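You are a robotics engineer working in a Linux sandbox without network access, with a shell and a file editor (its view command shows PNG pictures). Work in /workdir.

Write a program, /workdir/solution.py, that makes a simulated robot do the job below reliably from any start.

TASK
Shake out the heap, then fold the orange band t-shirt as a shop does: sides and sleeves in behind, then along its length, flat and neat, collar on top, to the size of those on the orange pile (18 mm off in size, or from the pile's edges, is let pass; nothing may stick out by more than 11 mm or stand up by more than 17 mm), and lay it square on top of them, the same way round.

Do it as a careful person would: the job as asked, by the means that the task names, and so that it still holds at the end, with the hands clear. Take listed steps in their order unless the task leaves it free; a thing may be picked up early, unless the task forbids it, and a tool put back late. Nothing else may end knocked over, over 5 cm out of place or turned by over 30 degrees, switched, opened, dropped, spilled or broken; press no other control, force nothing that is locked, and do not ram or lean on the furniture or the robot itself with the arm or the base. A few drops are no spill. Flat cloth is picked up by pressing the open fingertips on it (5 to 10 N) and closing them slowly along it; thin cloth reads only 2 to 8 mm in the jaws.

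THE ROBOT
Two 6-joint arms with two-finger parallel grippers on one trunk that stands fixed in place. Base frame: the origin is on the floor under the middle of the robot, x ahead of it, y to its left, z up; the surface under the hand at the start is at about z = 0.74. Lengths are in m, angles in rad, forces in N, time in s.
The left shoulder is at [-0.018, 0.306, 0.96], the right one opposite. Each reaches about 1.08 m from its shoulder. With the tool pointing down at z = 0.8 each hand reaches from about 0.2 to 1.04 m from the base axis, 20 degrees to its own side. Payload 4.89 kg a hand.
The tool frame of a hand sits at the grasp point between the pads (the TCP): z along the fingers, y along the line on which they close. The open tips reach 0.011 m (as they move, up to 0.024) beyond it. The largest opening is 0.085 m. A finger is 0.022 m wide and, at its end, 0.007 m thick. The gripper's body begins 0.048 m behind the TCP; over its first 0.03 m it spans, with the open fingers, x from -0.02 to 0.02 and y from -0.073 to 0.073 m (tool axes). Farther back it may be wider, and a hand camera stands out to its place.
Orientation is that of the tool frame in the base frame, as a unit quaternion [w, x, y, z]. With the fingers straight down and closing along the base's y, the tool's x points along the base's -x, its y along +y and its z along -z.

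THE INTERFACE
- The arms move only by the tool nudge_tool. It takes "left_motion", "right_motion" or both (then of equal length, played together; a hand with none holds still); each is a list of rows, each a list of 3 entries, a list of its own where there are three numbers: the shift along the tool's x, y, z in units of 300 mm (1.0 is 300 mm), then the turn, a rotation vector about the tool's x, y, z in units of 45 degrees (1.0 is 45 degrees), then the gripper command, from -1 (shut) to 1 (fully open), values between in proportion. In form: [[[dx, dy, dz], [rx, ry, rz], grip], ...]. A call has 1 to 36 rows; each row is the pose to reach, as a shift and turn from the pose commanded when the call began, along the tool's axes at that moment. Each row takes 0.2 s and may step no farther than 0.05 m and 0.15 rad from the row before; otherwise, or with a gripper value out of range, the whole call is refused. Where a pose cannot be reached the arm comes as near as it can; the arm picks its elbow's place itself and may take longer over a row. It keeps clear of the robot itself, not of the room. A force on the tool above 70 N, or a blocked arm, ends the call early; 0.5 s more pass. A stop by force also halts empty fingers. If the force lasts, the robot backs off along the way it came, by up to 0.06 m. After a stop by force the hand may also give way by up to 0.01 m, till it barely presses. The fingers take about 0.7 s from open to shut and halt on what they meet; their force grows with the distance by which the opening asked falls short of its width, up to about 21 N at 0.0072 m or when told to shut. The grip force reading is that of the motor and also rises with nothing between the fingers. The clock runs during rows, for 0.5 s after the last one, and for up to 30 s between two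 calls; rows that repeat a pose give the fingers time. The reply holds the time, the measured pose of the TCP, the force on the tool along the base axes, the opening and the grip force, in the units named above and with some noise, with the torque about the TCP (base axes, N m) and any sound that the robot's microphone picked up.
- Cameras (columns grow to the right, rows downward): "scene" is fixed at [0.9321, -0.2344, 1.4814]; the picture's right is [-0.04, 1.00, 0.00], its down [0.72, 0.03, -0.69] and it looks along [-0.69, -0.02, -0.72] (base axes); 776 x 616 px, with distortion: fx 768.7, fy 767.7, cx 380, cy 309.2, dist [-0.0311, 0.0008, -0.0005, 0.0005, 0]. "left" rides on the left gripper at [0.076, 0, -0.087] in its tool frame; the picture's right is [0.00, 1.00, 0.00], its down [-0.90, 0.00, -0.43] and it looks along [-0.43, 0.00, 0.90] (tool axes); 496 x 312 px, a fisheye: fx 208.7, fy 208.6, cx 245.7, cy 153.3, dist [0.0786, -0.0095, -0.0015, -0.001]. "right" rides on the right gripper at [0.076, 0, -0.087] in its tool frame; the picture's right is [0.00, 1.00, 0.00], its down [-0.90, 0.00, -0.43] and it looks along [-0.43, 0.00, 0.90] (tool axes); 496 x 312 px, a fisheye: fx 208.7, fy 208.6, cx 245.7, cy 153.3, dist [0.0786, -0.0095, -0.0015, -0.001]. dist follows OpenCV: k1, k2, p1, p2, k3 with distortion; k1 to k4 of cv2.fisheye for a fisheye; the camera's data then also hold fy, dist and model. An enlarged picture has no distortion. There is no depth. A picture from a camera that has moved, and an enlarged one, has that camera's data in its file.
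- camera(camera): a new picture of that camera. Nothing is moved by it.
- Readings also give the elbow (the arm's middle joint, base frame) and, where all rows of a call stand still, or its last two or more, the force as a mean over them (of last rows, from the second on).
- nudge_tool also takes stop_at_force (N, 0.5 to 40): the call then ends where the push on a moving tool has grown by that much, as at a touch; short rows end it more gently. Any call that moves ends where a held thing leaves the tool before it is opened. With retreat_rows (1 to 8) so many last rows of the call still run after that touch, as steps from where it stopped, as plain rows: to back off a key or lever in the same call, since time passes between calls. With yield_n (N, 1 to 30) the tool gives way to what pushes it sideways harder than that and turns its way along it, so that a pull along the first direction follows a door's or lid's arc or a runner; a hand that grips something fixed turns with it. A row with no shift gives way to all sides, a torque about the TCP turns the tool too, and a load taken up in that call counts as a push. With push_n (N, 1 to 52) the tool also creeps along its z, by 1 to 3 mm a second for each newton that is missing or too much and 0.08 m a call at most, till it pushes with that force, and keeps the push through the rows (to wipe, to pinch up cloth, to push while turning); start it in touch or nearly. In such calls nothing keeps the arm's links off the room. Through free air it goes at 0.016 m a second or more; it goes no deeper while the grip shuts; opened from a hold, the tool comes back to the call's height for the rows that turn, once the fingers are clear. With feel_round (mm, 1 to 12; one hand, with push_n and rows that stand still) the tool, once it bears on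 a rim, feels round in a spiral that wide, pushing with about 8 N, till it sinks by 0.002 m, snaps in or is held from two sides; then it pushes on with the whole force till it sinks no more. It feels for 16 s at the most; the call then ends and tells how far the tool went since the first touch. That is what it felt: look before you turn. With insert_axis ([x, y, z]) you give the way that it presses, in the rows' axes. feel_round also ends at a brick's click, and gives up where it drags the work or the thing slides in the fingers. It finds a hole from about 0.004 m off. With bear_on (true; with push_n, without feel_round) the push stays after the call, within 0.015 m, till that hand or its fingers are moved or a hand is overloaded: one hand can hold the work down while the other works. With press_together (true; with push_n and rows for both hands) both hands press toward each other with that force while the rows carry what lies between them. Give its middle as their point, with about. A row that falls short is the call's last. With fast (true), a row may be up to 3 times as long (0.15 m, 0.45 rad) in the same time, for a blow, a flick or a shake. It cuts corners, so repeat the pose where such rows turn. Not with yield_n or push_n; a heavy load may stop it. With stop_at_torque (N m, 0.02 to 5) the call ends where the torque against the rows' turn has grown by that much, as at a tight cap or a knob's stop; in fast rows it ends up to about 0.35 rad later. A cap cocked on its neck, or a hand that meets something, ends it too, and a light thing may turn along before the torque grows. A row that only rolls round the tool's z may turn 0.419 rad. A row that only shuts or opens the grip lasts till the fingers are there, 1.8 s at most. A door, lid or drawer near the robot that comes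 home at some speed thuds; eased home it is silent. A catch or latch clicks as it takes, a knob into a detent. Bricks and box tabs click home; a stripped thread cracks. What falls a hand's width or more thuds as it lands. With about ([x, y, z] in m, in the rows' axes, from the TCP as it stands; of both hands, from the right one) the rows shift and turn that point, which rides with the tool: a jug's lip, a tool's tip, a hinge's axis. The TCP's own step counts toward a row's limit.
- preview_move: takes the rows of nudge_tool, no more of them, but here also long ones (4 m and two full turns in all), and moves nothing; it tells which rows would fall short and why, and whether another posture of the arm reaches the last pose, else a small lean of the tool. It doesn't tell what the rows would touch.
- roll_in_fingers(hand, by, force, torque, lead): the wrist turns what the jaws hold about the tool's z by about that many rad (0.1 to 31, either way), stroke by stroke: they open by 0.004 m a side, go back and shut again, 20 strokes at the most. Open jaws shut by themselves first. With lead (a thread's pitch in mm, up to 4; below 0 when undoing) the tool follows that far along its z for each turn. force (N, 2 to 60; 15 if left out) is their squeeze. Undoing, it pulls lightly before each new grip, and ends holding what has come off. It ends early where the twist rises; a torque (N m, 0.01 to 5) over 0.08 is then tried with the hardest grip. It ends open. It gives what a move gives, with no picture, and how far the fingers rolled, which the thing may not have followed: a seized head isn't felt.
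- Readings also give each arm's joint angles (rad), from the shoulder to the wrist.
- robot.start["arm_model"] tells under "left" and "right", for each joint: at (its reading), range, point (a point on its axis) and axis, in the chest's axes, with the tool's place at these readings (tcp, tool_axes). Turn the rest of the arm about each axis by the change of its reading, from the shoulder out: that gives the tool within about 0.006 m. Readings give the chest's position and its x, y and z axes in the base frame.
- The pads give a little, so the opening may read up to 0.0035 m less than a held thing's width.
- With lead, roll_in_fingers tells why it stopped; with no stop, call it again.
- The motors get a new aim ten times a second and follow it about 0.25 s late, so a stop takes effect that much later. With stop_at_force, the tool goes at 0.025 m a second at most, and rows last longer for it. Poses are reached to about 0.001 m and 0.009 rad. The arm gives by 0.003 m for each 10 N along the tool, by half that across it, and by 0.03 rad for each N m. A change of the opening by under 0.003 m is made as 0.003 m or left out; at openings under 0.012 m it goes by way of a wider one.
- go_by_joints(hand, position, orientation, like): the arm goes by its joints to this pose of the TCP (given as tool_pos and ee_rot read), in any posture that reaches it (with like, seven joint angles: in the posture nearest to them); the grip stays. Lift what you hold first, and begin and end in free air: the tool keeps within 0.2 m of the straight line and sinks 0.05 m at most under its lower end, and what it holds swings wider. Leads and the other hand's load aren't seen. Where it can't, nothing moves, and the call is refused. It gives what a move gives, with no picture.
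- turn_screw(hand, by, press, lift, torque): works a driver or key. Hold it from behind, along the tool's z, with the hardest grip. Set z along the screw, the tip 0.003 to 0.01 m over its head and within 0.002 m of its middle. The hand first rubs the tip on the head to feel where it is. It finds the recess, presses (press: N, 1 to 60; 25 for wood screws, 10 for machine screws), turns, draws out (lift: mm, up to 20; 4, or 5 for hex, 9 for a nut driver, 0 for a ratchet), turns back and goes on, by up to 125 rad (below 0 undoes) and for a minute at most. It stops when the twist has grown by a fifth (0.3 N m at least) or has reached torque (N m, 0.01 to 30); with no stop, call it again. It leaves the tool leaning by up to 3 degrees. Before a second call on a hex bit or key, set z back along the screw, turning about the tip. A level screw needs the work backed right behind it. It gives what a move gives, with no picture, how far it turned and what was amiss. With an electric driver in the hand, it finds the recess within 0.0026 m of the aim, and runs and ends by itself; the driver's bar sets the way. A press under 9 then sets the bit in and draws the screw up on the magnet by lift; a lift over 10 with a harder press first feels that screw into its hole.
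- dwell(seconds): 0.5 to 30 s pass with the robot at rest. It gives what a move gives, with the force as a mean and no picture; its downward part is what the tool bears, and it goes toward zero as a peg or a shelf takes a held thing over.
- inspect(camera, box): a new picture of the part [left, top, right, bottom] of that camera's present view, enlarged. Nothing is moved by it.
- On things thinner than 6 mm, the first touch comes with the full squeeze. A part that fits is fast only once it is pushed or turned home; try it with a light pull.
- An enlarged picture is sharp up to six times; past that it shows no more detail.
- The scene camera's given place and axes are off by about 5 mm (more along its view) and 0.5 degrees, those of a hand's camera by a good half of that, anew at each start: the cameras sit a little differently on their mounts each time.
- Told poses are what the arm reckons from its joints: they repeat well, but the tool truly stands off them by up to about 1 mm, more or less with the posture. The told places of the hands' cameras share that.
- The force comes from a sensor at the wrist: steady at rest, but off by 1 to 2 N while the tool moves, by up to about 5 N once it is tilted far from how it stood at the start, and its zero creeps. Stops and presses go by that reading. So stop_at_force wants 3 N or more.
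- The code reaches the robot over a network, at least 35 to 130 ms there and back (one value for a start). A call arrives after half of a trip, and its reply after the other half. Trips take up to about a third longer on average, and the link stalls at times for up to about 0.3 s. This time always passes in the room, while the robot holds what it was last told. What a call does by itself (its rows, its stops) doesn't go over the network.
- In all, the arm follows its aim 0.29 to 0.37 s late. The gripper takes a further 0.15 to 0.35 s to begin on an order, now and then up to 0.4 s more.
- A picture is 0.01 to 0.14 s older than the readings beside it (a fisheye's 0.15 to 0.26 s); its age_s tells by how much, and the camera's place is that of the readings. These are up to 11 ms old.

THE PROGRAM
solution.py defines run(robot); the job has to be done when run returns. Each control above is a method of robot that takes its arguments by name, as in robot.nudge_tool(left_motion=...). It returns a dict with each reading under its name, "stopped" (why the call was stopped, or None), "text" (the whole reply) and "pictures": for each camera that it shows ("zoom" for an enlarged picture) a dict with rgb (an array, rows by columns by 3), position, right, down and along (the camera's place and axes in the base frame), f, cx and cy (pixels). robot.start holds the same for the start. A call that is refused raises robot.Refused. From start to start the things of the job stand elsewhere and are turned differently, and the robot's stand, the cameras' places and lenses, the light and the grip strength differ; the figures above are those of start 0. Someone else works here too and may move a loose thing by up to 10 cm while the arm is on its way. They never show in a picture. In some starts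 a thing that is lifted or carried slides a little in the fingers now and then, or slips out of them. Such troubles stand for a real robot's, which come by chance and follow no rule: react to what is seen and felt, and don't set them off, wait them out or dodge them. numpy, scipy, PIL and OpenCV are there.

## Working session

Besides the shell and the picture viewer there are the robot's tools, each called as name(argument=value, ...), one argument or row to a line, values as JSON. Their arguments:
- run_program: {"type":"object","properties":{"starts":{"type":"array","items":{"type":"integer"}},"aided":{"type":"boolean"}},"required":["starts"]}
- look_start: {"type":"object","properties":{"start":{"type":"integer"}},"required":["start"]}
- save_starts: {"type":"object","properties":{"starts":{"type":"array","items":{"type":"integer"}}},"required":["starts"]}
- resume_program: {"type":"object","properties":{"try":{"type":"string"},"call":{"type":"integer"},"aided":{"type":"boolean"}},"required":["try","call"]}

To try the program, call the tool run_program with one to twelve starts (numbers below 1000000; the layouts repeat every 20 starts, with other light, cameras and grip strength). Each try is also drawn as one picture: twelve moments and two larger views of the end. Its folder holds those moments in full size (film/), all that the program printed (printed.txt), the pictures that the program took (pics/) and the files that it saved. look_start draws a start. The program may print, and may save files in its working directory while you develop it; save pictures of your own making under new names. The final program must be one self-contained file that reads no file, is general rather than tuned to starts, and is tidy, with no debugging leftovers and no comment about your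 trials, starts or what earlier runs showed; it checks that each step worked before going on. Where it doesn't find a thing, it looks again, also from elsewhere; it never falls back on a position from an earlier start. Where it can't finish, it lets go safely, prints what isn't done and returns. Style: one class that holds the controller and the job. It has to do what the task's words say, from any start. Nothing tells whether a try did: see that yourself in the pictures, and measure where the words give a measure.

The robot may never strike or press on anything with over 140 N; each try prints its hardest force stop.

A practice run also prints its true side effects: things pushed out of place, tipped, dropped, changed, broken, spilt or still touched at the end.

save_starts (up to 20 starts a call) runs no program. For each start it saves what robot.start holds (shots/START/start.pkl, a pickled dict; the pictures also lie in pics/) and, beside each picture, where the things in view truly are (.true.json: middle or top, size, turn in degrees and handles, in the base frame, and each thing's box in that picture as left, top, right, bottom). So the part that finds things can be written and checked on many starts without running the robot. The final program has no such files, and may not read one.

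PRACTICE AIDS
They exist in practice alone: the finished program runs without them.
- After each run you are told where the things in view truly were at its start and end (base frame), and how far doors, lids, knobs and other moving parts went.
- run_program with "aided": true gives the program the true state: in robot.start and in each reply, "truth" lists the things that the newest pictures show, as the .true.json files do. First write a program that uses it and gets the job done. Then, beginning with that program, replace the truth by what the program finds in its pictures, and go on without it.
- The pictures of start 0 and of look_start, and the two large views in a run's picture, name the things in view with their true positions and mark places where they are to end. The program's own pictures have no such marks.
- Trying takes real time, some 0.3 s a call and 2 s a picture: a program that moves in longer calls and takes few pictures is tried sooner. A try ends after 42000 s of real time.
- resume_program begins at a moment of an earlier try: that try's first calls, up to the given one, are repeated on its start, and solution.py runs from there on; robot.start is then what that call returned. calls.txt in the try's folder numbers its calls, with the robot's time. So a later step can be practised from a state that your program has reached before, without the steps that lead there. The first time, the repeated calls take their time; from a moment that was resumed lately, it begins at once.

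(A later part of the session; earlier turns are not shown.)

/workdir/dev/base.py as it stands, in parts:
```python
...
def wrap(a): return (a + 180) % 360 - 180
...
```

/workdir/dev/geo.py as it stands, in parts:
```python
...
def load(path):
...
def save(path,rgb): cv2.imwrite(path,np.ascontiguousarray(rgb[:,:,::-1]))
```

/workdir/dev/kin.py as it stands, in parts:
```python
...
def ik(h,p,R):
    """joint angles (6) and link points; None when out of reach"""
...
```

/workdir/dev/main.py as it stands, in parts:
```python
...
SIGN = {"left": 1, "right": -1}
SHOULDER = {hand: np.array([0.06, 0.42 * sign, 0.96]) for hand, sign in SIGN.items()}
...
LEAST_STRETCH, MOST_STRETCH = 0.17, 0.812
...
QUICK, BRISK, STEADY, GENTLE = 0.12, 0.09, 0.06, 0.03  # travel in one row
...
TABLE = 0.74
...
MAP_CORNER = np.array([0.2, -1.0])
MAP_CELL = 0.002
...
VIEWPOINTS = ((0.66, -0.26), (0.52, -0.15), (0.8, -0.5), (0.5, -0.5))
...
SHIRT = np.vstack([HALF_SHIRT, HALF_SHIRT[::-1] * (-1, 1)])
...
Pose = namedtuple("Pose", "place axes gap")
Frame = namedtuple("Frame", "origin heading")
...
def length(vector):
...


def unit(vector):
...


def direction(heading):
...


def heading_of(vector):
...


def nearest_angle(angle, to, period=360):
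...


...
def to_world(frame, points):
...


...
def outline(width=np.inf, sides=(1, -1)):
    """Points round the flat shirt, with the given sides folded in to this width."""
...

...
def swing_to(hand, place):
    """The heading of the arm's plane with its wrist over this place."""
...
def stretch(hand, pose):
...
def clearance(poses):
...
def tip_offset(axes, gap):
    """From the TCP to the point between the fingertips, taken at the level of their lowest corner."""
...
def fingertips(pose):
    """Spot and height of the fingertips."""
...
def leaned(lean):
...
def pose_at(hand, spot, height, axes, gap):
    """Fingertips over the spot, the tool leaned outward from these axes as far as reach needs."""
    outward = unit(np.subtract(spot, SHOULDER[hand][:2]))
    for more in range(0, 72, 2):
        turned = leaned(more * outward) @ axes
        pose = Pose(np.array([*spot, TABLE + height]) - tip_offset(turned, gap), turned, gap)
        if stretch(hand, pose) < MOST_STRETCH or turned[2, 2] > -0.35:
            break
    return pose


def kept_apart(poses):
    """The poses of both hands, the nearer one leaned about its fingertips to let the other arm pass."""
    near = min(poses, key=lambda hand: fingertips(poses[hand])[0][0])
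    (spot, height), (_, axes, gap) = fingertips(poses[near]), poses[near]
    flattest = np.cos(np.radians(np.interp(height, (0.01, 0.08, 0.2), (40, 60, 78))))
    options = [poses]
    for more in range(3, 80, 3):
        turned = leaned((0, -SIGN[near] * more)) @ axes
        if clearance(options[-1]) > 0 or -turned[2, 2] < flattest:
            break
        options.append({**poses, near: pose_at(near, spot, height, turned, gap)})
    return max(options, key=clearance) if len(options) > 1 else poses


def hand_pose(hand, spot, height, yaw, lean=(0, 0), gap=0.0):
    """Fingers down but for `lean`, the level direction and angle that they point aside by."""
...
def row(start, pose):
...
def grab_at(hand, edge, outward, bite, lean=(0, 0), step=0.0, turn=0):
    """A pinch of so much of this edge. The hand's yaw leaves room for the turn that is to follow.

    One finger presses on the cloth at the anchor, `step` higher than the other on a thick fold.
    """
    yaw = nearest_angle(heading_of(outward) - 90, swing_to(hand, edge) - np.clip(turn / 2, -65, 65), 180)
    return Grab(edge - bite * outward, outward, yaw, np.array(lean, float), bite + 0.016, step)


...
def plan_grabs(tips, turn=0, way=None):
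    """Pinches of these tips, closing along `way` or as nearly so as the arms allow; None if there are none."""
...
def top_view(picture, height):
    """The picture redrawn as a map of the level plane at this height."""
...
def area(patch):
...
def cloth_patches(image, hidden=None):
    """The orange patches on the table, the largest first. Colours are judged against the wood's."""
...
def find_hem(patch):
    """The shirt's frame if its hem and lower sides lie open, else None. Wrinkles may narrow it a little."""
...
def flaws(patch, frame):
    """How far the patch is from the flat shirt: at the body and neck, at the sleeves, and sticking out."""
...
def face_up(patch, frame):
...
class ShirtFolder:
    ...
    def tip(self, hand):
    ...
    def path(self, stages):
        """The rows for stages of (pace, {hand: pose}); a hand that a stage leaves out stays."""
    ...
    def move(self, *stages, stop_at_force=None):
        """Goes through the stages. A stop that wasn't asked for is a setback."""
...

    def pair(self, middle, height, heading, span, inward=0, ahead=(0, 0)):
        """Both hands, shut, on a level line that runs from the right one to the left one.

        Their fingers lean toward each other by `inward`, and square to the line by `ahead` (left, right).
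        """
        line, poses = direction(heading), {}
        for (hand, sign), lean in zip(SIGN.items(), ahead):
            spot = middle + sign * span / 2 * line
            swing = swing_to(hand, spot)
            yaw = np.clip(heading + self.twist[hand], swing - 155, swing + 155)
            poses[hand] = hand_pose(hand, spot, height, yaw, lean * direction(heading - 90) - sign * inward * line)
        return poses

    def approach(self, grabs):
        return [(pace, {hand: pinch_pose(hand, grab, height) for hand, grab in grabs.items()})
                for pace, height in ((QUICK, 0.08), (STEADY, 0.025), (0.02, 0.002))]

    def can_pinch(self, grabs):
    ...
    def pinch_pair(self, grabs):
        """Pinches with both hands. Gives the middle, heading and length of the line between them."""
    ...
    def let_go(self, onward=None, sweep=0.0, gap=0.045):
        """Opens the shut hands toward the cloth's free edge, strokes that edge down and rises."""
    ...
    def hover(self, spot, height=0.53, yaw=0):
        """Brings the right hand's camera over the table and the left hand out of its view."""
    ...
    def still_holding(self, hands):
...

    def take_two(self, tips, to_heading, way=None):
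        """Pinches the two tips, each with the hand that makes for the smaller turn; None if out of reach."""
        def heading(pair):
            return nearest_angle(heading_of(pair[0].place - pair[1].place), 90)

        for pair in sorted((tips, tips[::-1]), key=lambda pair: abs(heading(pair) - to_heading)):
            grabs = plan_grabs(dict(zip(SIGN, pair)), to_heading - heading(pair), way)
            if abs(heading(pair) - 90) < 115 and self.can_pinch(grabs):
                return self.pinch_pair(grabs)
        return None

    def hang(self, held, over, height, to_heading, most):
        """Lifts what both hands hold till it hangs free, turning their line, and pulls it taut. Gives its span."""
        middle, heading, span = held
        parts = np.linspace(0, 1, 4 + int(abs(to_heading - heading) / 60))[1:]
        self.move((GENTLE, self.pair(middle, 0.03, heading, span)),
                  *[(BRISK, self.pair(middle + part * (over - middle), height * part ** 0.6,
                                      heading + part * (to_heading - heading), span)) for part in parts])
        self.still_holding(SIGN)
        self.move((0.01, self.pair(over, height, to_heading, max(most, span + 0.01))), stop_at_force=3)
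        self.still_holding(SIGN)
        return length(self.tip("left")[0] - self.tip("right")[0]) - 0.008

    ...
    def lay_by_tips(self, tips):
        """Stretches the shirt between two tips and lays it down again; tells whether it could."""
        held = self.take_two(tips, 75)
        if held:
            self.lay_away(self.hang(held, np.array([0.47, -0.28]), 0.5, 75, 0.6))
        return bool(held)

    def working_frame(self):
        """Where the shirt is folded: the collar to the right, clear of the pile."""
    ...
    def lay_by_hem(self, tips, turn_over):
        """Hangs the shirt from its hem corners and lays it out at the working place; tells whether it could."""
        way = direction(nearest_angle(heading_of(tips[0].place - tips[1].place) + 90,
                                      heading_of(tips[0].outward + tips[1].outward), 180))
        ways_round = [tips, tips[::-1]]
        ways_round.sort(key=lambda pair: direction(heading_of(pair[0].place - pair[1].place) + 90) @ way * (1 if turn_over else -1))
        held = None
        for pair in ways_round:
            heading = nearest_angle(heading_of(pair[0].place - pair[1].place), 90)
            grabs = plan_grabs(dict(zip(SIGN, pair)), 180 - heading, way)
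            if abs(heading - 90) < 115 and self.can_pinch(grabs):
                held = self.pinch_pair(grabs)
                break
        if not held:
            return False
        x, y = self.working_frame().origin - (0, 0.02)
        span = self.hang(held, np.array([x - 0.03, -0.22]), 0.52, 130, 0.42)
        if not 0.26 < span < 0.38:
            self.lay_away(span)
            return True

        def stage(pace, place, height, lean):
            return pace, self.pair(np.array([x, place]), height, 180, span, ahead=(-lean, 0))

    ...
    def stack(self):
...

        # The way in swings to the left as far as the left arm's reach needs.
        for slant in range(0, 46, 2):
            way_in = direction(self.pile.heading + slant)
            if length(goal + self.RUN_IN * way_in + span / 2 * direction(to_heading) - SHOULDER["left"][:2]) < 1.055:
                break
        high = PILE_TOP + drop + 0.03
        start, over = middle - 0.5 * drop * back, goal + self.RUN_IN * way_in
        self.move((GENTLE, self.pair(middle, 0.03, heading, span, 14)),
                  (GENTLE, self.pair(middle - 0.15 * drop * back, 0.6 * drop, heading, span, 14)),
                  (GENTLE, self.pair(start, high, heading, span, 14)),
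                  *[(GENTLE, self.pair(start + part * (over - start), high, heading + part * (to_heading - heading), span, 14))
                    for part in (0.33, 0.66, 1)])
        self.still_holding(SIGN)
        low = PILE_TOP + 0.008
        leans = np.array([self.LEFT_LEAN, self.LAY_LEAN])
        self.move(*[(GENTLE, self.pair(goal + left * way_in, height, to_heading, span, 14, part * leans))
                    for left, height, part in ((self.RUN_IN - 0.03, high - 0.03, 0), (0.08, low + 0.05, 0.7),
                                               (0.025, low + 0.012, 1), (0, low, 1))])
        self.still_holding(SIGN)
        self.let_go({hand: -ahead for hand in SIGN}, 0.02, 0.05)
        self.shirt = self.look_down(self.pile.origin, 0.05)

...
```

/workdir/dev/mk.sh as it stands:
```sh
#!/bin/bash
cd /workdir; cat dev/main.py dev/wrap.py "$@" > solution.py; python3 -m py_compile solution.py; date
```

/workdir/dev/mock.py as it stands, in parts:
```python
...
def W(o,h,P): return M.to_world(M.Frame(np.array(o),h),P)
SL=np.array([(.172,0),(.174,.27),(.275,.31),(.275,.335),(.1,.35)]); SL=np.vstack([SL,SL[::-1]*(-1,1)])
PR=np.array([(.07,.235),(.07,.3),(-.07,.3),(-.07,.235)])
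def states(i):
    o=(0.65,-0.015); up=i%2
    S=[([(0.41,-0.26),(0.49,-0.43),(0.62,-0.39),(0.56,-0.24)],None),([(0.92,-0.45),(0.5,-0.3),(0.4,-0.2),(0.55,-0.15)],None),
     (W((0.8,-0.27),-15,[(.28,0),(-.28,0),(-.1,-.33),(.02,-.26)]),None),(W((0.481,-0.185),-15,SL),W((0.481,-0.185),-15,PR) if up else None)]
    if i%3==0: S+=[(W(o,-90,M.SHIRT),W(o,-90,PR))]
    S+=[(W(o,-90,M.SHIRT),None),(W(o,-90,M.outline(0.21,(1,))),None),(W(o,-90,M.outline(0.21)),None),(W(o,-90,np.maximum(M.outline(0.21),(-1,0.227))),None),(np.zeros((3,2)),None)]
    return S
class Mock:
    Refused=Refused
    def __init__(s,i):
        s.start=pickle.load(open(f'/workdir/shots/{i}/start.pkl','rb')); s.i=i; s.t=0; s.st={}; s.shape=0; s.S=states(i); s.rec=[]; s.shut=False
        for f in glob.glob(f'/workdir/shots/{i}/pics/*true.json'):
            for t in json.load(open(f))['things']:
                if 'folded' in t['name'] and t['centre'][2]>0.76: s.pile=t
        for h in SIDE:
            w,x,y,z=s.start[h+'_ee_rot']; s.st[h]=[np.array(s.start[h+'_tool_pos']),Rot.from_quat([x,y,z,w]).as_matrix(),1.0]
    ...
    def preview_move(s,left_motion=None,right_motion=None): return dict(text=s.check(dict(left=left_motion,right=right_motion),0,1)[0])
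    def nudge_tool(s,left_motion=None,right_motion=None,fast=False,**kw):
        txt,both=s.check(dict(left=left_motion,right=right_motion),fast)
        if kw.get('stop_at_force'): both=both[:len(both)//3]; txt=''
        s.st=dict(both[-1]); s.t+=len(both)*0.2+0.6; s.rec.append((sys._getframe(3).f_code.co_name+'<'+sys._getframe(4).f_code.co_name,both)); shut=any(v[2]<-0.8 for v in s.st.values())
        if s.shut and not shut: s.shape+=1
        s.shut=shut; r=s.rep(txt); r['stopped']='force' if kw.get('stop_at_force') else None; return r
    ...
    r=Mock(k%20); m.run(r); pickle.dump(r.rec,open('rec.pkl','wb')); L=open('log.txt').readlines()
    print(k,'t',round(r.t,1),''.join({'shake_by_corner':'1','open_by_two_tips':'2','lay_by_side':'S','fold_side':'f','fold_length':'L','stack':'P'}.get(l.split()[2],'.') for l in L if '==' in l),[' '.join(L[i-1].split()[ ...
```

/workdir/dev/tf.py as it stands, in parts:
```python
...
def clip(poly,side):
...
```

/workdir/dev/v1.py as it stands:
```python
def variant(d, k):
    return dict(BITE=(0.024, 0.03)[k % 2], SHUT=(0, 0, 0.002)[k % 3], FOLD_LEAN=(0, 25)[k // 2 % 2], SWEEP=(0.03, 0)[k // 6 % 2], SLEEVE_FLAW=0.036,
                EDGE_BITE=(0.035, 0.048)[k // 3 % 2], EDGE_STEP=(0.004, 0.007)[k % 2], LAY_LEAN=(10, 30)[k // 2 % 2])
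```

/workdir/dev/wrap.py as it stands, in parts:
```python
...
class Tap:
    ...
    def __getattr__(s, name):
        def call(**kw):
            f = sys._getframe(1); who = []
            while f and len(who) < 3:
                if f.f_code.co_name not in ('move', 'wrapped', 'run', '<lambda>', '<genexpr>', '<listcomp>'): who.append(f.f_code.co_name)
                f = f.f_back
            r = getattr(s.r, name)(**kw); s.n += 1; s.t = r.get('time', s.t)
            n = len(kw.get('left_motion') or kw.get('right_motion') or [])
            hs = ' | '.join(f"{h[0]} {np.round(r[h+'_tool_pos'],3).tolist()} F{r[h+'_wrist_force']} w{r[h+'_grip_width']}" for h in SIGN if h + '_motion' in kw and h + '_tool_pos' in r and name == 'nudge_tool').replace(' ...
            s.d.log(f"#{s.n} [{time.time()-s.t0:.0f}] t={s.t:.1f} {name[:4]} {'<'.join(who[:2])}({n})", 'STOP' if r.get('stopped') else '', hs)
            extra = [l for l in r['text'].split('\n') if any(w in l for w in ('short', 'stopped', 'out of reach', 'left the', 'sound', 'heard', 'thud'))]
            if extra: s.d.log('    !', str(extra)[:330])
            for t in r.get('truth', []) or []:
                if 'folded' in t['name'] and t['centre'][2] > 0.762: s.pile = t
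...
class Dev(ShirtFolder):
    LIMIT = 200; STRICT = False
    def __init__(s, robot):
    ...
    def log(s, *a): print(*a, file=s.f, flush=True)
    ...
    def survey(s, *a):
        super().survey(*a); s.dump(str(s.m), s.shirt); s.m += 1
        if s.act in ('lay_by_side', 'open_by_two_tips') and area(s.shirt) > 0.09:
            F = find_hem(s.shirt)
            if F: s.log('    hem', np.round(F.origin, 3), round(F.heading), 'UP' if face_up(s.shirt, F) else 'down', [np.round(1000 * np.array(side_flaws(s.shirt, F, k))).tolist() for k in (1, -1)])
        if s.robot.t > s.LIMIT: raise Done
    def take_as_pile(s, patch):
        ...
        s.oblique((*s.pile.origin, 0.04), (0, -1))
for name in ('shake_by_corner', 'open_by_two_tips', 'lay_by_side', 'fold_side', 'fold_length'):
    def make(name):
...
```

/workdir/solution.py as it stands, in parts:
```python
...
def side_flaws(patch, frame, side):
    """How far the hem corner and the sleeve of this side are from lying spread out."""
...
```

```bash
cd /workdir && python3 - <<'EOF'
s=open('dev/main.py').read()
def sub(a,b,new):
    global s
    i=s.index(a); j=s.index(b,i)
    s=s[:i]+new+s[j:]
def rep(a,b):
    global s
    assert s.count(a)==1,(a,s.count(a))
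    s=s.replace(a,b)
sub("    def pair(","    def approach(",'''    def pair(self, middle, height, heading, span, inward=(0, 0), ahead=(0, 0)):
        """Both hands, shut, on a level line that runs from the right one to the left one.

        Their fingers lean toward each other by `inward` and square to the line by `ahead`, each (left, right).
        """
        line, poses = direction(heading), {}
        for (hand, sign), toward, square in zip(SIGN.items(), inward, ahead):
            spot = middle + sign * span / 2 * line
            swing = swing_to(hand, spot)
            yaw = np.clip(heading + self.twist[hand], swing - 155, swing + 155)
            poses[hand] = hand_pose(hand, spot, height, yaw, square * direction(heading - 90) - sign * toward * line)
        return poses

''')
sub("    def take_two(","    def hang(",'''    def take_two(self, ways_round, to_heading, way=None):
        """Pinches the first of these pairs of tips (left, right) that the arms can take, if any."""
        for pair in ways_round:
            heading = nearest_angle(heading_of(pair[0].place - pair[1].place), 90)
            if abs(heading - 90) < 115:
                grabs = plan_grabs(dict(zip(SIGN, pair)), to_heading - heading, way)
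                if self.can_pinch(grabs):
                    return self.pinch_pair(grabs)
        return None

''')
rep('''        held = self.take_two(tips, 75)
''','''        pair = sorted(tips, key=lambda tip: -tip.place @ direction(75))
        held = self.take_two([pair, pair[::-1]], 75)
''')
sub("        way = direction(nearest_angle(heading_of(tips[0].place","        x, y = self.working_frame()",'''        square = heading_of(tips[0].place - tips[1].place) + 90
        way = direction(nearest_angle(square, heading_of(tips[0].outward + tips[1].outward), 180))
        pair = tips if (direction(square) @ way < 0) != turn_over else tips[::-1]
        held = self.take_two([pair, pair[::-1]], 180, way)
        if not held:
            return False
''')
sub("        def stage(pace, place, height, lean):","        self.still_holding(SIGN)\n        self.let_go({hand: direction(90)",'''        # The left tool lies down to pass under the right arm, whose tool leans outward to lift its elbow.
        def stage(pace, place, height, left, right):
            return pace, self.pair(np.array([x, place]), height, 180, span, (0, -right), (-left, right / 2))

        out, far, back = self.SWING
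        self.move((BRISK, self.pair(np.array([x - 0.015, -0.2]), 0.51, 155, span, (0, -10), (-10, 0))),
                  stage(BRISK, -0.2, 0.5, 40, 30), stage(out, far, 0.49, 75, 36), stage(back, -0.3, 0.25, 45, 20),
                  stage(back, y - 0.06, 0.045, 8, 4), stage(GENTLE, y, 0.006, 0, 0))
''')
s=s.replace("span, 14))","span, (14, 14)))").replace("span, 14, part","span, (14, 14), part")
open('dev/main.py','w').write(s)

w=open('dev/wrap.py').read()
w=w.replace("('shake_by_corner', 'open_by_two_tips', 'lay_by_side', 'fold_side', 'fold_length')","('shake_by_tip', 'lay_by_tips', 'lay_by_hem', 'fold_side', 'fold_length')")
w=w.replace("('lay_by_side', 'open_by_two_tips') and","('lay_by_hem', 'lay_by_tips') and")
w=w.replace("[np.round(1000 * np.array(side_flaws(s.shirt, F, k))).tolist() for k in (1, -1)])","np.round(1000 * flaws(s.shirt, F)).tolist())")
w=w.replace("        if s.robot.t > s.LIMIT: raise Done","        if s.robot.t > s.LIMIT or (s.robot.t > s.SPREAD and s.act not in ('fold_side', 'fold_length') and not (s.act == 'lay_by_hem' and F and not face_up(s.shirt, F))): raise Done\n        if s.robot.t > s.LENIENT: s.FLAWS = (0.05, 0.15, 0.05)")
w=w.replace("s.m += 1\n        if s.act in","s.m += 1; F = None\n        if s.act in")
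w=w.replace("LIMIT = 200;","LIMIT = 190; SPREAD = 112; LENIENT = 90;")
w=w.replace("'<listcomp>'): who","'<listcomp>', 'stage'): who")
open('dev/wrap.py','w').write(w)

m=open('dev/mock.py').read()
i=m.index("def states(i):"); j=m.index("class Mock")
m=m[:i]+'''def states(i):
    o=(0.68,-0.02); up=i%2
    S=[([(0.41,-0.26),(0.49,-0.43),(0.62,-0.39),(0.56,-0.24)],None),([(0.84,-0.63),(0.63,-0.2),(0.68,-0.06),(0.78,-0.2)],None)]
    if i%4==2: S+=[(W((0.84,-0.285),165,[(.285,0),(-.285,0),(-.29,.07),(-.2,.2),(-.02,.36),(.05,.33),(0.02,.2)]),None)]
    S+=[(W((0.501,-0.195),-15,SL),W((0.501,-0.195),-15,PR) if i%3==0 else None)]
    if up: S+=[(W(o,-90,M.SHIRT),W(o,-90,PR))]
    S+=[(W(o,-90,M.SHIRT),None),(W(o,-90,M.outline(0.21,(1,))),None),(W(o,-90,M.outline(0.21)),None),(W(o,-90,np.maximum(M.outline(0.21),(-1,0.227))),None),(np.zeros((3,2)),None)]
    return S
'''+m[j:]
m=m.replace("{'shake_by_corner':'1','open_by_two_tips':'2','lay_by_side':'S'","{'shake_by_tip':'1','lay_by_tips':'2','lay_by_hem':'H'")
m=m.replace("if kw.get('stop_at_force'): both=both[:len(both)//3]; txt=''","if kw.get('stop_at_force'): both=both[:max(1,len(both)//3)]; txt=''")
open('dev/mock.py','w').write(m)
open('dev/v1.py','w').write('''def variant(d, k):
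    return dict(SWING=((0.05, -0.52, 0.05), (0.075, -0.5, 0.075), (0.11, -0.48, 0.11))[k % 3], BITE=(0.024, 0.03)[k % 2], FOLD_LEAN=(0, 25)[k // 2 % 2], SWEEP=(0.03, 0)[k // 6 % 2],
                EDGE_BITE=(0.035, 0.048)[k // 3 % 2], EDGE_STEP=(0.004, 0.007)[k % 2], LAY_LEAN=(10, 30)[k // 2 % 2], FLAWS=(0.03, 0.12, 0.03))
''')
EOF
./dev/mk.sh dev/v1.py; python3 dev/mock.py 320 321 322 323 333 335 338 339
```

```text
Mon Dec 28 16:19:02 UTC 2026
320 t 108.0 .12HffLP ["nudg stack<stack(16) ['left row 15 would fall short [ 0.34 -0.6   0.81] None;would fall short: clearance -1.000 row 15']\n", "nudg let_go<stack(7) ['left row 0 would fall short [ 0.34 -0.6   0.81] None;would fall short: clearance -1.000 row 0']\n"]
321 t 127.6 .12HHffLP []
322 t 122.6 .122HffLP []
323 t 123.0 .12HHffLP []
333 t 127.0 .12HHffLP ["nudg lay_by_hem<regrip(27) ['left row 10 would fall short [ 0.53 -0.5   1.24] None;would fall short: clearance -1.000 row 10']\n", "nudg lay_by_hem<regrip(27) ['left row 10 would fall short [ 0.53 -0.5   1.25] None;would fall short: clearance -1.000 row 10']\n"]
335 t 122.8 .12HHffLP ["nudg lay_by_hem<regrip(16) ['left row 6 would fall short [ 0.53 -0.46  1.25] [0.77 1.01 0.49 2.7  0.8  3.06];']\n"]
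338 t 122.6 .122HffLP []
339 t 128.0 .12HHffLP ["nudg lay_by_hem<regrip(27) ['left row 10 would fall short [ 0.53 -0.5   1.24] None;would fall short: clearance -1.000 row 10']\n", "nudg lay_by_hem<regrip(27) ['left row 10 would fall short [ 0.53 -0.5   1.25] None;would fall short: clearance -1.000 row 10']\n"]
```

```bash
cd /workdir && python3 - <<'EOF'
s=open('dev/main.py').read()
def rep(a,b):
    global s
    assert s.count(a)==1,(a,s.count(a))
    s=s.replace(a,b)
rep("np.clip(turn / 2, -65, 65)","np.clip(turn / 2, -78, 78)")
rep('''            swing = swing_to(hand, spot)
            yaw = np.clip(heading + self.twist[hand], swing - 155, swing + 155)
''','''            swing, roll = swing_to(hand, spot), 162 - 45 * height
            yaw = np.clip(heading + self.twist[hand], swing - roll, swing + roll)
''')
rep('''        out, far, back = self.SWING
''','''        out, far, back = self.SWING
        far = max(far, SHOULDER["left"][1] - np.sqrt(1.03 ** 2 - (x - span / 2 - SHOULDER["left"][0]) ** 2))
''')
rep("stage(out, far, 0.49, 75, 36)","stage(out, far, 0.485, 80, 36)")
open('dev/main.py','w').write(s)
EOF
./dev/mk.sh dev/v1.py; python3 dev/mock.py 320 333 335 339 334 336 337; cat > dev/t12.py <<'EOF'
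import sys,numpy as np,pickle; sys.path.insert(0,'/workdir/dev')
from main import *
import kin
rec=pickle.load(open(f'/tmp/mock/m_start{sys.argv[1]}/rec.pkl','rb'))
for who,both in rec:
    if sys.argv[2] not in who: continue
    print(who)
    for b in both:
        P={h:Pose(b[h][0],b[h][1],(b[h][2]+1)*0.0425) for h in SIGN}; o=''
        for h in SIGN:
            q=kin.ik(h,*P[h][:2]); sp,ht=fingertips(P[h]); o+=f" {h[0]} {np.round([*sp,ht],3)} tilt {np.degrees(np.arccos(-P[h].axes[2,2])):.0f}@{heading_of(P[h].axes[:,2]):.0f} st {stretch(h,P[h]):.3f} q6 {None if q is None else round(q[0][5],1)}"
        print(o,f"cl {1000*clearance(P):.0f} ({1000*kin.clearance(*P['left'][:2],*P['right'][:2]):.0f})")
EOF
python3 dev/t12.py 320 'stack<stack' | tail -18
```

```text
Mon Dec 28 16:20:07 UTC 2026
320 t 108.0 .12HffLP ["nudg stack<stack(16) ['left row 15 would fall short [ 0.34 -0.6   0.81] None;would fall short: clearance -1.000 row 15']\n", "nudg let_go<stack(7) ['left row 0 would fall short [ 0.34 -0.6   0.81] None;would fall short: clearance -1.000 row 0']\n"]
333 t 127.2 .12HHffLP []
335 t 123.4 .12HHffLP []
339 t 128.2 .12HHffLP []
334 t 123.0 .122HffLP []
336 t 110.0 .12HffLP []
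337 t 126.8 .12HHffLP []
 l [ 0.598 -0.482  0.276] tilt 43@-70 st 0.812 q6 -0.7 r [ 0.598 -0.654  0.276] tilt 14@90 st 0.602 q6 0.8 cl 128 (126)
stack<stack
 l [ 0.585 -0.489  0.261] tilt 42@-70 st 0.810 q6 -0.7 r [ 0.585 -0.661  0.261] tilt 14@90 st 0.587 q6 0.8 cl 120 (125)
 l [ 0.571 -0.496  0.246] tilt 41@-71 st 0.810 q6 -0.6 r [ 0.571 -0.668  0.246] tilt 14@90 st 0.573 q6 0.8 cl 111 (124)
 l [ 0.553 -0.506  0.23 ] tilt 41@-74 st 0.807 q6 -0.6 r [ 0.553 -0.678  0.23 ] tilt 14@87 st 0.552 q6 0.7 cl 105 (124)
 l [ 0.534 -0.516  0.213] tilt 41@-77 st 0.805 q6 -0.6 r [ 0.534 -0.688  0.213] tilt 14@84 st 0.533 q6 0.7 cl 97 (125)
 l [ 0.515 -0.526  0.197] tilt 41@-80 st 0.804 q6 -0.6 r [ 0.515 -0.698  0.197] tilt 14@81 st 0.514 q6 0.7 cl 90 (126)
 l [ 0.497 -0.536  0.181] tilt 41@-83 st 0.803 q6 -0.6 r [ 0.497 -0.708  0.181] tilt 14@77 st 0.496 q6 0.6 cl 81 (126)
 l [ 0.478 -0.546  0.164] tilt 42@-86 st 0.803 q6 -0.6 r [ 0.478 -0.718  0.164] tilt 15@74 st 0.479 q6 0.6 cl 72 (127)
 l [ 0.46  -0.556  0.148] tilt 42@-89 st 0.804 q6 -0.6 r [ 0.46  -0.728  0.148] tilt 15@72 st 0.463 q6 0.5 cl 63 (126)
 l [ 0.441 -0.566  0.132] tilt 43@-92 st 0.805 q6 -0.5 r [ 0.441 -0.738  0.132] tilt 15@69 st 0.448 q6 0.5 cl 53 (116)
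 l [ 0.422 -0.576  0.116] tilt 43@-94 st 0.807 q6 -0.5 r [ 0.422 -0.748  0.115] tilt 15@66 st 0.434 q6 0.4 cl 44 (105)
 l [ 0.404 -0.585  0.099] tilt 44@-97 st 0.810 q6 -0.5 r [ 0.404 -0.757  0.099] tilt 16@63 st 0.422 q6 0.4 cl 34 (92)
 l [ 0.387 -0.594  0.086] tilt 47@-99 st 0.808 q6 -0.5 r [ 0.387 -0.766  0.086] tilt 16@60 st 0.412 q6 0.3 cl 30 (84)
 l [ 0.371 -0.603  0.074] tilt 51@-101 st 0.809 q6 -0.5 r [ 0.371 -0.775  0.074] tilt 17@57 st 0.404 q6 0.3 cl 27 (81)
 l [ 0.355 -0.611  0.061] tilt 54@-103 st 0.812 q6 -0.5 r [ 0.355 -0.783  0.061] tilt 17@54 st 0.396 q6 0.2 cl 28 (82)
 l [ 0.344 -0.617  0.055] tilt 62@-101 st 0.811 q6 -0.4 r [ 0.344 -0.789  0.055] tilt 17@54 st 0.394 q6 0.2 cl 41 (86)
 l [ 0.333 -0.623  0.049] tilt 71@-100 st 0.820 q6 None r [ 0.333 -0.795  0.049] tilt 17@54 st 0.393 q6 0.2 cl 46 (-1000)
```

```bash
cd /workdir && cat > dev/t13.py <<'EOF'
import sys,numpy as np,glob,json; sys.path.insert(0,'/workdir/dev')
from main import *
import kin
for k in range(20):
    for f in glob.glob(f'/workdir/shots/{k}/pics/*true.json'):
        for t in json.load(open(f))['things']:
            if 'folded' in t['name'] and t['centre'][2]>0.76: P=Frame(np.array(t['centre'][:2]),t['yaw']+90)
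    a,b=to_world(P,[(0.087,-0.09),(-0.087,-0.09)]); o=''
    r=hand_pose('right',b,0.049,P.heading,14*direction(P.heading+90)+20*direction(P.heading))
    up=Rotation.from_euler("z",P.heading,degrees=True).as_matrix()*(-1,1,-1)
    for d in (-110,-100,-90,-80,-70,-60):
        for m in range(0,80,2):
            ax=leaned(m*direction(d))@up; p=Pose(np.array([*a,TABLE+0.049])-tip_offset(ax,0),ax,0)
            if stretch('left',p)<0.812: break
        o+=f"  {d}:{m}({1000*clearance(dict(left=p,right=r)):.0f})"
    print(k,np.round(a,3),round(P.heading),round(length(a-SHOULDER['left'][:2]),3),o,' r',round(stretch('right',r),2))
EOF
python3 dev/t13.py
```

```text
0 [ 0.33  -0.621] 0 1.075   -110:78(61)  -100:52(0)  -90:46(-42)  -80:44(-72)  -70:44(-97)  -60:48(-121)  r 0.37
1 [ 0.35 -0.59] 7 1.05   -110:46(26)  -100:38(-14)  -90:36(-40)  -80:34(-65)  -70:34(-88)  -60:36(-112)  r 0.37
2 [ 0.348 -0.537] 0 0.999   -110:24(-14)  -100:22(-31)  -90:20(-48)  -80:20(-62)  -70:20(-76)  -60:20(-90)  r 0.3
3 [ 0.338 -0.594] 17 1.052   -110:46(15)  -100:38(-25)  -90:36(-51)  -80:34(-75)  -70:34(-98)  -60:36(-122)  r 0.4
4 [ 0.375 -0.581] 11 1.049   -110:46(49)  -100:38(10)  -90:36(-16)  -80:34(-40)  -70:34(-63)  -60:34(-85)  r 0.39
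5 [ 0.412 -0.51 ] -12 0.995   -110:24(46)  -100:22(29)  -90:20(12)  -80:18(-3)  -70:18(-15)  -60:18(-28)  r 0.26
6 [ 0.421 -0.511] -20 0.999   -110:26(59)  -100:22(37)  -90:20(20)  -80:20(6)  -70:20(-8)  -60:20(-22)  r 0.23
7 [ 0.344 -0.558] 4 1.019   -110:32(-3)  -100:28(-29)  -90:26(-49)  -80:24(-68)  -70:24(-85)  -60:26(-101)  r 0.33
8 [ 0.383 -0.525] -16 0.998   -110:26(26)  -100:22(3)  -90:20(-13)  -80:20(-27)  -70:20(-41)  -60:20(-55)  r 0.24
9 [ 0.349 -0.587] -6 1.048   -110:44(23)  -100:38(-12)  -90:34(-40)  -80:34(-63)  -70:34(-86)  -60:34(-109)  r 0.32
10 [ 0.381 -0.55 ] -5 1.022   -110:34(35)  -100:30(9)  -90:26(-16)  -80:26(-33)  -70:26(-51)  -60:26(-69)  r 0.31
11 [ 0.359 -0.591] 0 1.054   -110:48(39)  -100:40(-2)  -90:36(-32)  -80:36(-56)  -70:36(-80)  -60:38(-104)  r 0.35
12 [ 0.368 -0.533] -14 1.001   -110:26(12)  -100:22(-11)  -90:20(-28)  -80:20(-41)  -70:20(-55)  -60:20(-69)  r 0.25
13 [ 0.371 -0.582] 22 1.049   -110:46(47)  -100:38(9)  -90:36(-17)  -80:34(-41)  -70:34(-64)  -60:34(-85)  r 0.42
14 [ 0.38  -0.567] -7 1.037   -110:40(44)  -100:34(12)  -90:32(-12)  -80:30(-34)  -70:30(-54)  -60:30(-75)  r 0.31
15 [ 0.379 -0.573] 15 1.043   -110:42(45)  -100:36(13)  -90:34(-12)  -80:32(-35)  -70:32(-57)  -60:32(-77)  r 0.4
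16 [ 0.374 -0.537] -5 1.008   -110:28(17)  -100:24(-6)  -90:22(-24)  -80:22(-39)  -70:22(-55)  -60:22(-70)  r 0.29
17 [ 0.376 -0.532] -16 1.003   -110:26(19)  -100:24(0)  -90:22(-17)  -80:20(-34)  -70:20(-48)  -60:20(-62)  r 0.25
18 [ 0.385 -0.572] 19 1.044   -110:44(56)  -100:36(18)  -90:34(-7)  -80:32(-30)  -70:32(-50)  -60:32(-70)  r 0.41
19 [ 0.367 -0.581] 19 1.047   -110:44(38)  -100:38(4)  -90:34(-24)  -80:32(-47)  -70:32(-68)  -60:34(-91)  r 0.41
```

```bash
cd /workdir && python3 - <<'EOF'
s=open('dev/main.py').read()
i=s.index("    outward = unit(np.subtract(spot, SHOULDER[hand][:2]))"); j=s.index("def kept_apart")
s=s[:i]+'''    outward, tried = unit(np.subtract(spot, SHOULDER[hand][:2])), []
    for more in range(0, 72, 2):
        turned = leaned(more * outward) @ axes
        pose = Pose(np.array([*spot, TABLE + height]) - tip_offset(turned, gap), turned, gap)
        tried.append((stretch(hand, pose), more, pose))
        if tried[-1][0] < MOST_STRETCH or turned[2, 2] > -0.35:
            break
    return min(tried)[2]


'''+s[j:]
open('dev/main.py','w').write(s)
EOF
./dev/mk.sh dev/v1.py; python3 dev/mock.py $(seq 320 339);  python3 dev/t12.py 320 'stack<stack' | tail -3;  python3 dev/t12.py 321 'lay_by_hem<regrip' | head -30
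```

```text
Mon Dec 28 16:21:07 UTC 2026
320 t 108.8 .12HffLP []
321 t 128.2 .12HHffLP []
322 t 122.6 .122HffLP []
323 t 123.6 .12HHffLP []
324 t 110.0 .12HffLP []
325 t 126.6 .12HHffLP []
326 t 123.0 .122HffLP []
327 t 128.6 .12HHffLP []
328 t 108.4 .12HffLP []
329 t 125.4 .12HHffLP []
330 t 124.4 .122HffLP []
331 t 126.4 .12HHffLP []
332 t 107.0 .12HffLP []
333 t 127.2 .12HHffLP []
334 t 123.0 .122HffLP []
335 t 123.4 .12HHffLP []
336 t 110.0 .12HffLP []
337 t 126.8 .12HHffLP []
338 t 122.6 .122HffLP []
339 t 128.2 .12HHffLP []
 l [ 0.371 -0.603  0.074] tilt 51@-101 st 0.809 q6 -0.5 r [ 0.371 -0.775  0.074] tilt 17@57 st 0.404 q6 0.3 cl 27 (81)
 l [ 0.355 -0.611  0.061] tilt 54@-103 st 0.812 q6 -0.5 r [ 0.355 -0.783  0.061] tilt 17@54 st 0.396 q6 0.2 cl 28 (82)
 l [ 0.333 -0.623  0.049] tilt 62@-101 st 0.814 q6 -0.4 r [ 0.333 -0.795  0.049] tilt 17@54 st 0.393 q6 0.2 cl 33 (77)
```

```bash
cd /workdir && cat > dev/p1.py <<'EOF'

def run(robot):
    import pickle
    d = Dev(robot)
    d.hover(VIEWPOINTS[0], 0.3)
    rec = pickle.load(open(f'/tmp/mock/m_start{320 + d.k % 20}/rec.pkl', 'rb'))
    for i, (who, both) in enumerate(rec):
        mo = {h + '_motion': [row(d.aim[h], Pose(b[h][0], b[h][1], (b[h][2] + 1) * 0.0425)) for b in both] for h in SIGN}
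        try:
            t = robot.preview_move(**mo)['text']
        except robot.Refused as e: t = 'REFUSED ' + str(e)
        d.log('PREV', i, who, len(both), t.replace('\n', ' / ')[:700])
EOF
./dev/mk.sh dev/v1.py dev/p1.py
cat > dev/t14.py <<'EOF'
import sys,numpy as np,glob,cv2; sys.path.insert(0,'/workdir/dev')
from main import *
for f in sorted(glob.glob('/workdir/runs/005_start*/v_F.png')):
    im=cv2.imread(f)[...,::-1]
    print(f,im.shape)
EOF
python3 dev/t14.py; grep -h "== F" runs/005_start*/log.txt | cut -c1-100; ls runs/005_start209/pics
```

```text
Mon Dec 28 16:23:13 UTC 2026
/workdir/runs/005_start201/v_F.png (550, 600, 3)
/workdir/runs/005_start205/v_F.png (550, 600, 3)
/workdir/runs/005_start207/v_F.png (550, 600, 3)
/workdir/runs/005_start209/v_F.png (550, 600, 3)
/workdir/runs/005_start210/v_F.png (550, 600, 3)
/workdir/runs/005_start211/v_F.png (550, 600, 3)
    == F area 0.1787
    == F area 0.1768
    == F area 0.1603
    == F area 0.1692
    == F area 0.1731
    == F area 0.1774
000_left.json
000_left.png
000_right.json
000_right.png
000_scene.json
000_scene.png
002_zoom.json
002_zoom.png
007_zoom.json
007_zoom.png
008_zoom.json
008_zoom.png
009_zoom.json
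009_zoom.png
016_zoom.json
016_zoom.png
017_zoom.json
017_zoom.png
018_zoom.json
018_zoom.png
019_zoom.json
019_zoom.png
020_zoom.json
020_zoom.png
029_zoom.json
029_zoom.png
030_zoom.json
030_zoom.png
031_zoom.json
031_zoom.png
032_zoom.json
032_zoom.png
033_zoom.json
033_zoom.png
041_zoom.json
041_zoom.png
042_zoom.json
042_zoom.png
043_zoom.json
043_zoom.png
044_zoom.json
044_zoom.png
045_zoom.json
045_zoom.png
054_zoom.json
054_zoom.png
055_zoom.json
055_zoom.png
056_zoom.json
056_zoom.png
057_zoom.json
057_zoom.png
058_zoom.json
058_zoom.png
060_zoom.json
060_zoom.png
061_zoom.json
061_zoom.png
062_zoom.json
062_zoom.png
063_zoom.json
063_zoom.png
064_zoom.json
064_zoom.png
068_zoom.json
068_zoom.png
069_zoom.json
069_zoom.png
072_zoom.json
072_zoom.png
073_zoom.json
073_zoom.png
075_zoom.json
075_zoom.png
076_zoom.json
076_zoom.png
077_zoom.json
077_zoom.png
078_zoom.json
078_zoom.png
079_zoom.json
079_zoom.png
083_zoom.json
083_zoom.png
084_zoom.json
084_zoom.png
087_zoom.json
087_zoom.png
088_zoom.json
088_zoom.png
090_zoom.json
090_zoom.png
091_zoom.json
091_zoom.png
092_zoom.json
092_zoom.png
096_zoom.json
096_zoom.png
097_zoom.json
097_zoom.png
100_zoom.json
100_zoom.png
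101_zoom.json
101_zoom.png
103_zoom.json
103_zoom.png
104_zoom.json
104_zoom.png
107_zoom.json
107_zoom.png
110_zoom.json
110_zoom.png
113_zoom.json
113_zoom.png
115_zoom.json
115_zoom.png
118_zoom.json
118_zoom.png
119_zoom.json
119_zoom.png
120_zoom.json
120_zoom.png
122_zoom.json
122_zoom.png
```

run_program(
  starts=[280,281,293,299],
  aided=true,
)

```text
start 280: the program ran to its end; ended at 5 s after 51 calls; force stops 0; side effects: none; picture: runs/011_start280/film.png
truly, at the start (base frame, m): orange band t-shirt middle [0.518, -0.33, 0.775], its own corners (two of the hem, then the upper outer ends) [[0.438, -0.326, 0.742], [0.514, -0.307, 0.741], [0.536, -0.428, 0.741], [0.458, -0.257, 0.743]], the middle of its top edge [0.61, -0.383, 0.741], 17% lying open; folded orange t-shirt middle [0.42, -0.708, 0.771], turned -90.0 degrees; folded orange t-shirt middle [0.429, -0.705, 0.75], turned -93.0 degrees; red patch lead middle [0.45, 0.045, 0.743]; red patch plug middle [0.317, 0.031, 0.747], turned -100.0 degrees; red patch plug middle [0.317, 0.059, 0.747], turned -134.0 degrees; blue patch lead middle [0.45, -0.865, 0.743]; blue patch plug middle [0.317, -0.851, 0.747], turned -116.0 degrees; yellow patch plug middle [0.657, -0.781, 0.747], turned -101.0 degrees; blue patch plug middle [0.317, -0.879, 0.747], turned -100.0 degrees; yellow patch plug middle [0.657, -0.809, 0.747], turned -167.0 degrees; green patch plug middle [0.657, -0.846, 0.747], turned -127.0 degrees
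truly, at the end (base frame, m): orange band t-shirt middle [0.518, -0.33, 0.775], its own corners (two of the hem, then the upper outer ends) [[0.438, -0.326, 0.742], [0.514, -0.307, 0.741], [0.536, -0.428, 0.741], [0.458, -0.257, 0.743]], the middle of its top edge [0.61, -0.383, 0.741], 17% lying open; red patch lead middle [0.45, 0.045, 0.743]; red patch plug middle [0.317, 0.059, 0.747], turned -134.0 degrees; red patch plug middle [0.317, 0.031, 0.747], turned -100.0 degrees

start 281: the program ran to its end; ended at 6 s after 58 calls; force stops 0; side effects: none; picture: runs/011_start281/film.png
truly, at the start (base frame, m): orange band t-shirt middle [0.502, -0.35, 0.775], its own corners (two of the hem, then the upper outer ends) [[0.582, -0.354, 0.742], [0.506, -0.373, 0.741], [0.485, -0.252, 0.741], [0.562, -0.423, 0.743]], the middle of its top edge [0.41, -0.297, 0.741], 17% lying open; folded orange t-shirt middle [0.45, -0.665, 0.771], turned -83.0 degrees; folded orange t-shirt middle [0.462, -0.655, 0.75], turned -86.0 degrees; red patch lead middle [0.45, 0.046, 0.743]; red patch plug middle [0.317, 0.031, 0.747], turned -100.0 degrees; yellow patch plug middle [0.657, -0.781, 0.747], turned -101.0 degrees; red patch plug middle [0.317, 0.059, 0.747], turned -134.0 degrees; blue patch lead middle [0.451, -0.865, 0.743]; yellow patch plug middle [0.657, -0.809, 0.747], turned -167.0 degrees; blue patch plug middle [0.317, -0.851, 0.747], turned -116.0 degrees; green patch plug middle [0.657, -0.846, 0.747], turned -127.0 degrees; blue patch plug middle [0.317, -0.879, 0.747], turned -100.0 degrees; green patch plug middle [0.657, -0.874, 0.747], turned -100.0 degrees
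truly, at the end (base frame, m): orange band t-shirt middle [0.502, -0.35, 0.775], its own corners (two of the hem, then the upper outer ends) [[0.582, -0.354, 0.742], [0.506, -0.373, 0.741], [0.485, -0.252, 0.741], [0.562, -0.423, 0.743]], the middle of its top edge [0.41, -0.297, 0.741], 17% lying open; red patch lead middle [0.45, 0.046, 0.743]; red patch plug middle [0.317, 0.059, 0.747], turned -134.0 degrees; red patch plug middle [0.317, 0.031, 0.747], turned -100.0 degrees

start 293: the program ran to its end; ended at 4 s after 58 calls; force stops 0; side effects: none; picture: runs/011_start293/film.png
truly, at the start (base frame, m): orange band t-shirt middle [0.502, -0.35, 0.775], its own corners (two of the hem, then the upper outer ends) [[0.582, -0.354, 0.742], [0.506, -0.373, 0.741], [0.485, -0.252, 0.741], [0.562, -0.423, 0.743]], the middle of its top edge [0.41, -0.297, 0.741], 17% lying open; red patch lead middle [0.45, 0.046, 0.743]; folded orange t-shirt middle [0.487, -0.629, 0.771], turned -68.0 degrees; folded orange t-shirt middle [0.495, -0.618, 0.75], turned -71.0 degrees; red patch plug middle [0.317, 0.031, 0.747], turned -100.0 degrees; red patch plug middle [0.317, 0.059, 0.747], turned -134.0 degrees
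truly, at the end (base frame, m): orange band t-shirt middle [0.502, -0.35, 0.775], its own corners (two of the hem, then the upper outer ends) [[0.582, -0.354, 0.742], [0.506, -0.373, 0.741], [0.485, -0.252, 0.741], [0.562, -0.423, 0.743]], the middle of its top edge [0.41, -0.297, 0.741], 17% lying open; red patch lead middle [0.45, 0.046, 0.743]; red patch plug middle [0.317, 0.059, 0.747], turned -134.0 degrees; red patch plug middle [0.317, 0.031, 0.747], turned -100.0 degrees

start 299: the program ran to its end; ended at 8 s after 58 calls; force stops 0; side effects: none; picture: runs/011_start299/film.png
truly, at the start (base frame, m): orange band t-shirt middle [0.502, -0.35, 0.775], its own corners (two of the hem, then the upper outer ends) [[0.582, -0.354, 0.742], [0.506, -0.373, 0.741], [0.485, -0.252, 0.741], [0.562, -0.423, 0.743]], the middle of its top edge [0.41, -0.297, 0.741], 17% lying open; folded orange t-shirt middle [0.48, -0.634, 0.771], turned -71.0 degrees; red patch lead middle [0.45, 0.046, 0.743]; folded orange t-shirt middle [0.489, -0.621, 0.75], turned -74.0 degrees; red patch plug middle [0.317, 0.031, 0.747], turned -100.0 degrees; red patch plug middle [0.317, 0.059, 0.747], turned -134.0 degrees
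truly, at the end (base frame, m): orange band t-shirt middle [0.502, -0.35, 0.775], its own corners (two of the hem, then the upper outer ends) [[0.582, -0.354, 0.742], [0.506, -0.373, 0.741], [0.485, -0.252, 0.741], [0.562, -0.423, 0.743]], the middle of its top edge [0.41, -0.297, 0.741], 17% lying open; red patch lead middle [0.45, 0.046, 0.743]; red patch plug middle [0.317, 0.059, 0.747], turned -134.0 degrees; red patch plug middle [0.317, 0.031, 0.747], turned -100.0 degrees
```

```bash
cd /workdir && grep -h PREV runs/011_start280/log.txt | head -2 | cut -c1-300; grep PREV runs/011_start*/log.txt | grep -i "would fall short\|REFUSED" | cut -c1-600; cat > dev/t14.py <<'EOF'
import sys,numpy as np,glob,cv2; sys.path.insert(0,'/workdir/dev')
from main import *
from geo import load,save
out=[]
for k in (205,209,210,211):
    best=None
    for f in sorted(glob.glob(f'/workdir/runs/005_start{k}/pics/*_zoom.png')):
        p=load(f)
        if p['along'][2]>-0.8 or p['position'][2]<1.2: continue
        im=top_view(p,0.004); S=cloth_patches(im)
        if S and area(S[0])>0.165 and area(S[0])<0.2: best=f,im,S[0]
    f,im,S=best; F=find_hem(S); print(f[-30:],F,F and np.round(1000*flaws(S,F)))
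    im=im.copy(); px=lambda p:tuple(int(v) for v in ((np.asarray(p[:2])-MAP_CORNER)/MAP_CELL)[::-1])
    cv2.polylines(im,[np.array([px(x) for x in to_world(F,SHIRT)])],True,(255,255,255),1); out.append(im[30:370,240:560])
save('/workdir/dev/o.png',cv2.resize(np.hstack(out),None,fx=1.3,fy=1.3))
EOF
python3 dev/t14.py
```

```text
PREV 0 hover<find_pile 3 every row is in reach
PREV 1 hover<look_down 2 every row is in reach
runs/011_start280/log.txt:PREV 3 hover<look_down 5 right hand would fall short: row 5 (row 5: joint 6 at its end (1 is at the shoulder); short by 0.004 m and 1.204 rad; another posture of the arm reaches the last pose)
runs/011_start280/log.txt:PREV 48 hover<look_down 8 left hand would fall short: row 1, 2, 3, 4, 5 (row 1: the arm would meet the other arm; short by 0.175 m and 0.349 rad; another posture of the arm reaches the last pose) / right hand would fall short: row 1 (row 1: the arm would meet the other arm; short by 0.132 m and 0.384 rad; another posture of the arm reaches the last pose)
runs/011_start281/log.txt:PREV 3 hover<look_down 5 right hand would fall short: row 5 (row 5: joint 6 at its end (1 is at the shoulder); short by 0.005 m and 1.065 rad; another posture of the arm reaches the last pose)
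runs/011_start293/log.txt:PREV 3 hover<look_down 5 right hand would fall short: row 5 (row 5: joint 6 at its end (1 is at the shoulder); short by 0.004 m and 0.942 rad; another posture of the arm reaches the last pose)
runs/011_start299/log.txt:PREV 3 hover<look_down 5 right hand would fall short: row 5 (row 5: joint 6 at its end (1 is at the shoulder); short by 0.004 m and 0.942 rad; another posture of the arm reaches the last pose)
005_start205/pics/046_zoom.png Frame(origin=array([ 0.3652757 , -0.20104442]), heading=np.float64(-0.4626758999671471)) [16. 50. 18.]
005_start209/pics/060_zoom.png Frame(origin=array([ 0.35274237, -0.20529282]), heading=np.float64(-0.03821208938244108)) [15. 71. 16.]
005_start210/pics/069_zoom.png Frame(origin=array([ 0.35431202, -0.20173388]), heading=np.float64(2.1921326062142796)) [10. 51. 19.]
005_start211/pics/051_zoom.png Frame(origin=array([ 0.34724001, -0.18844028]), heading=np.float64(-2.066571561610999)) [19. 55. 20.]
```

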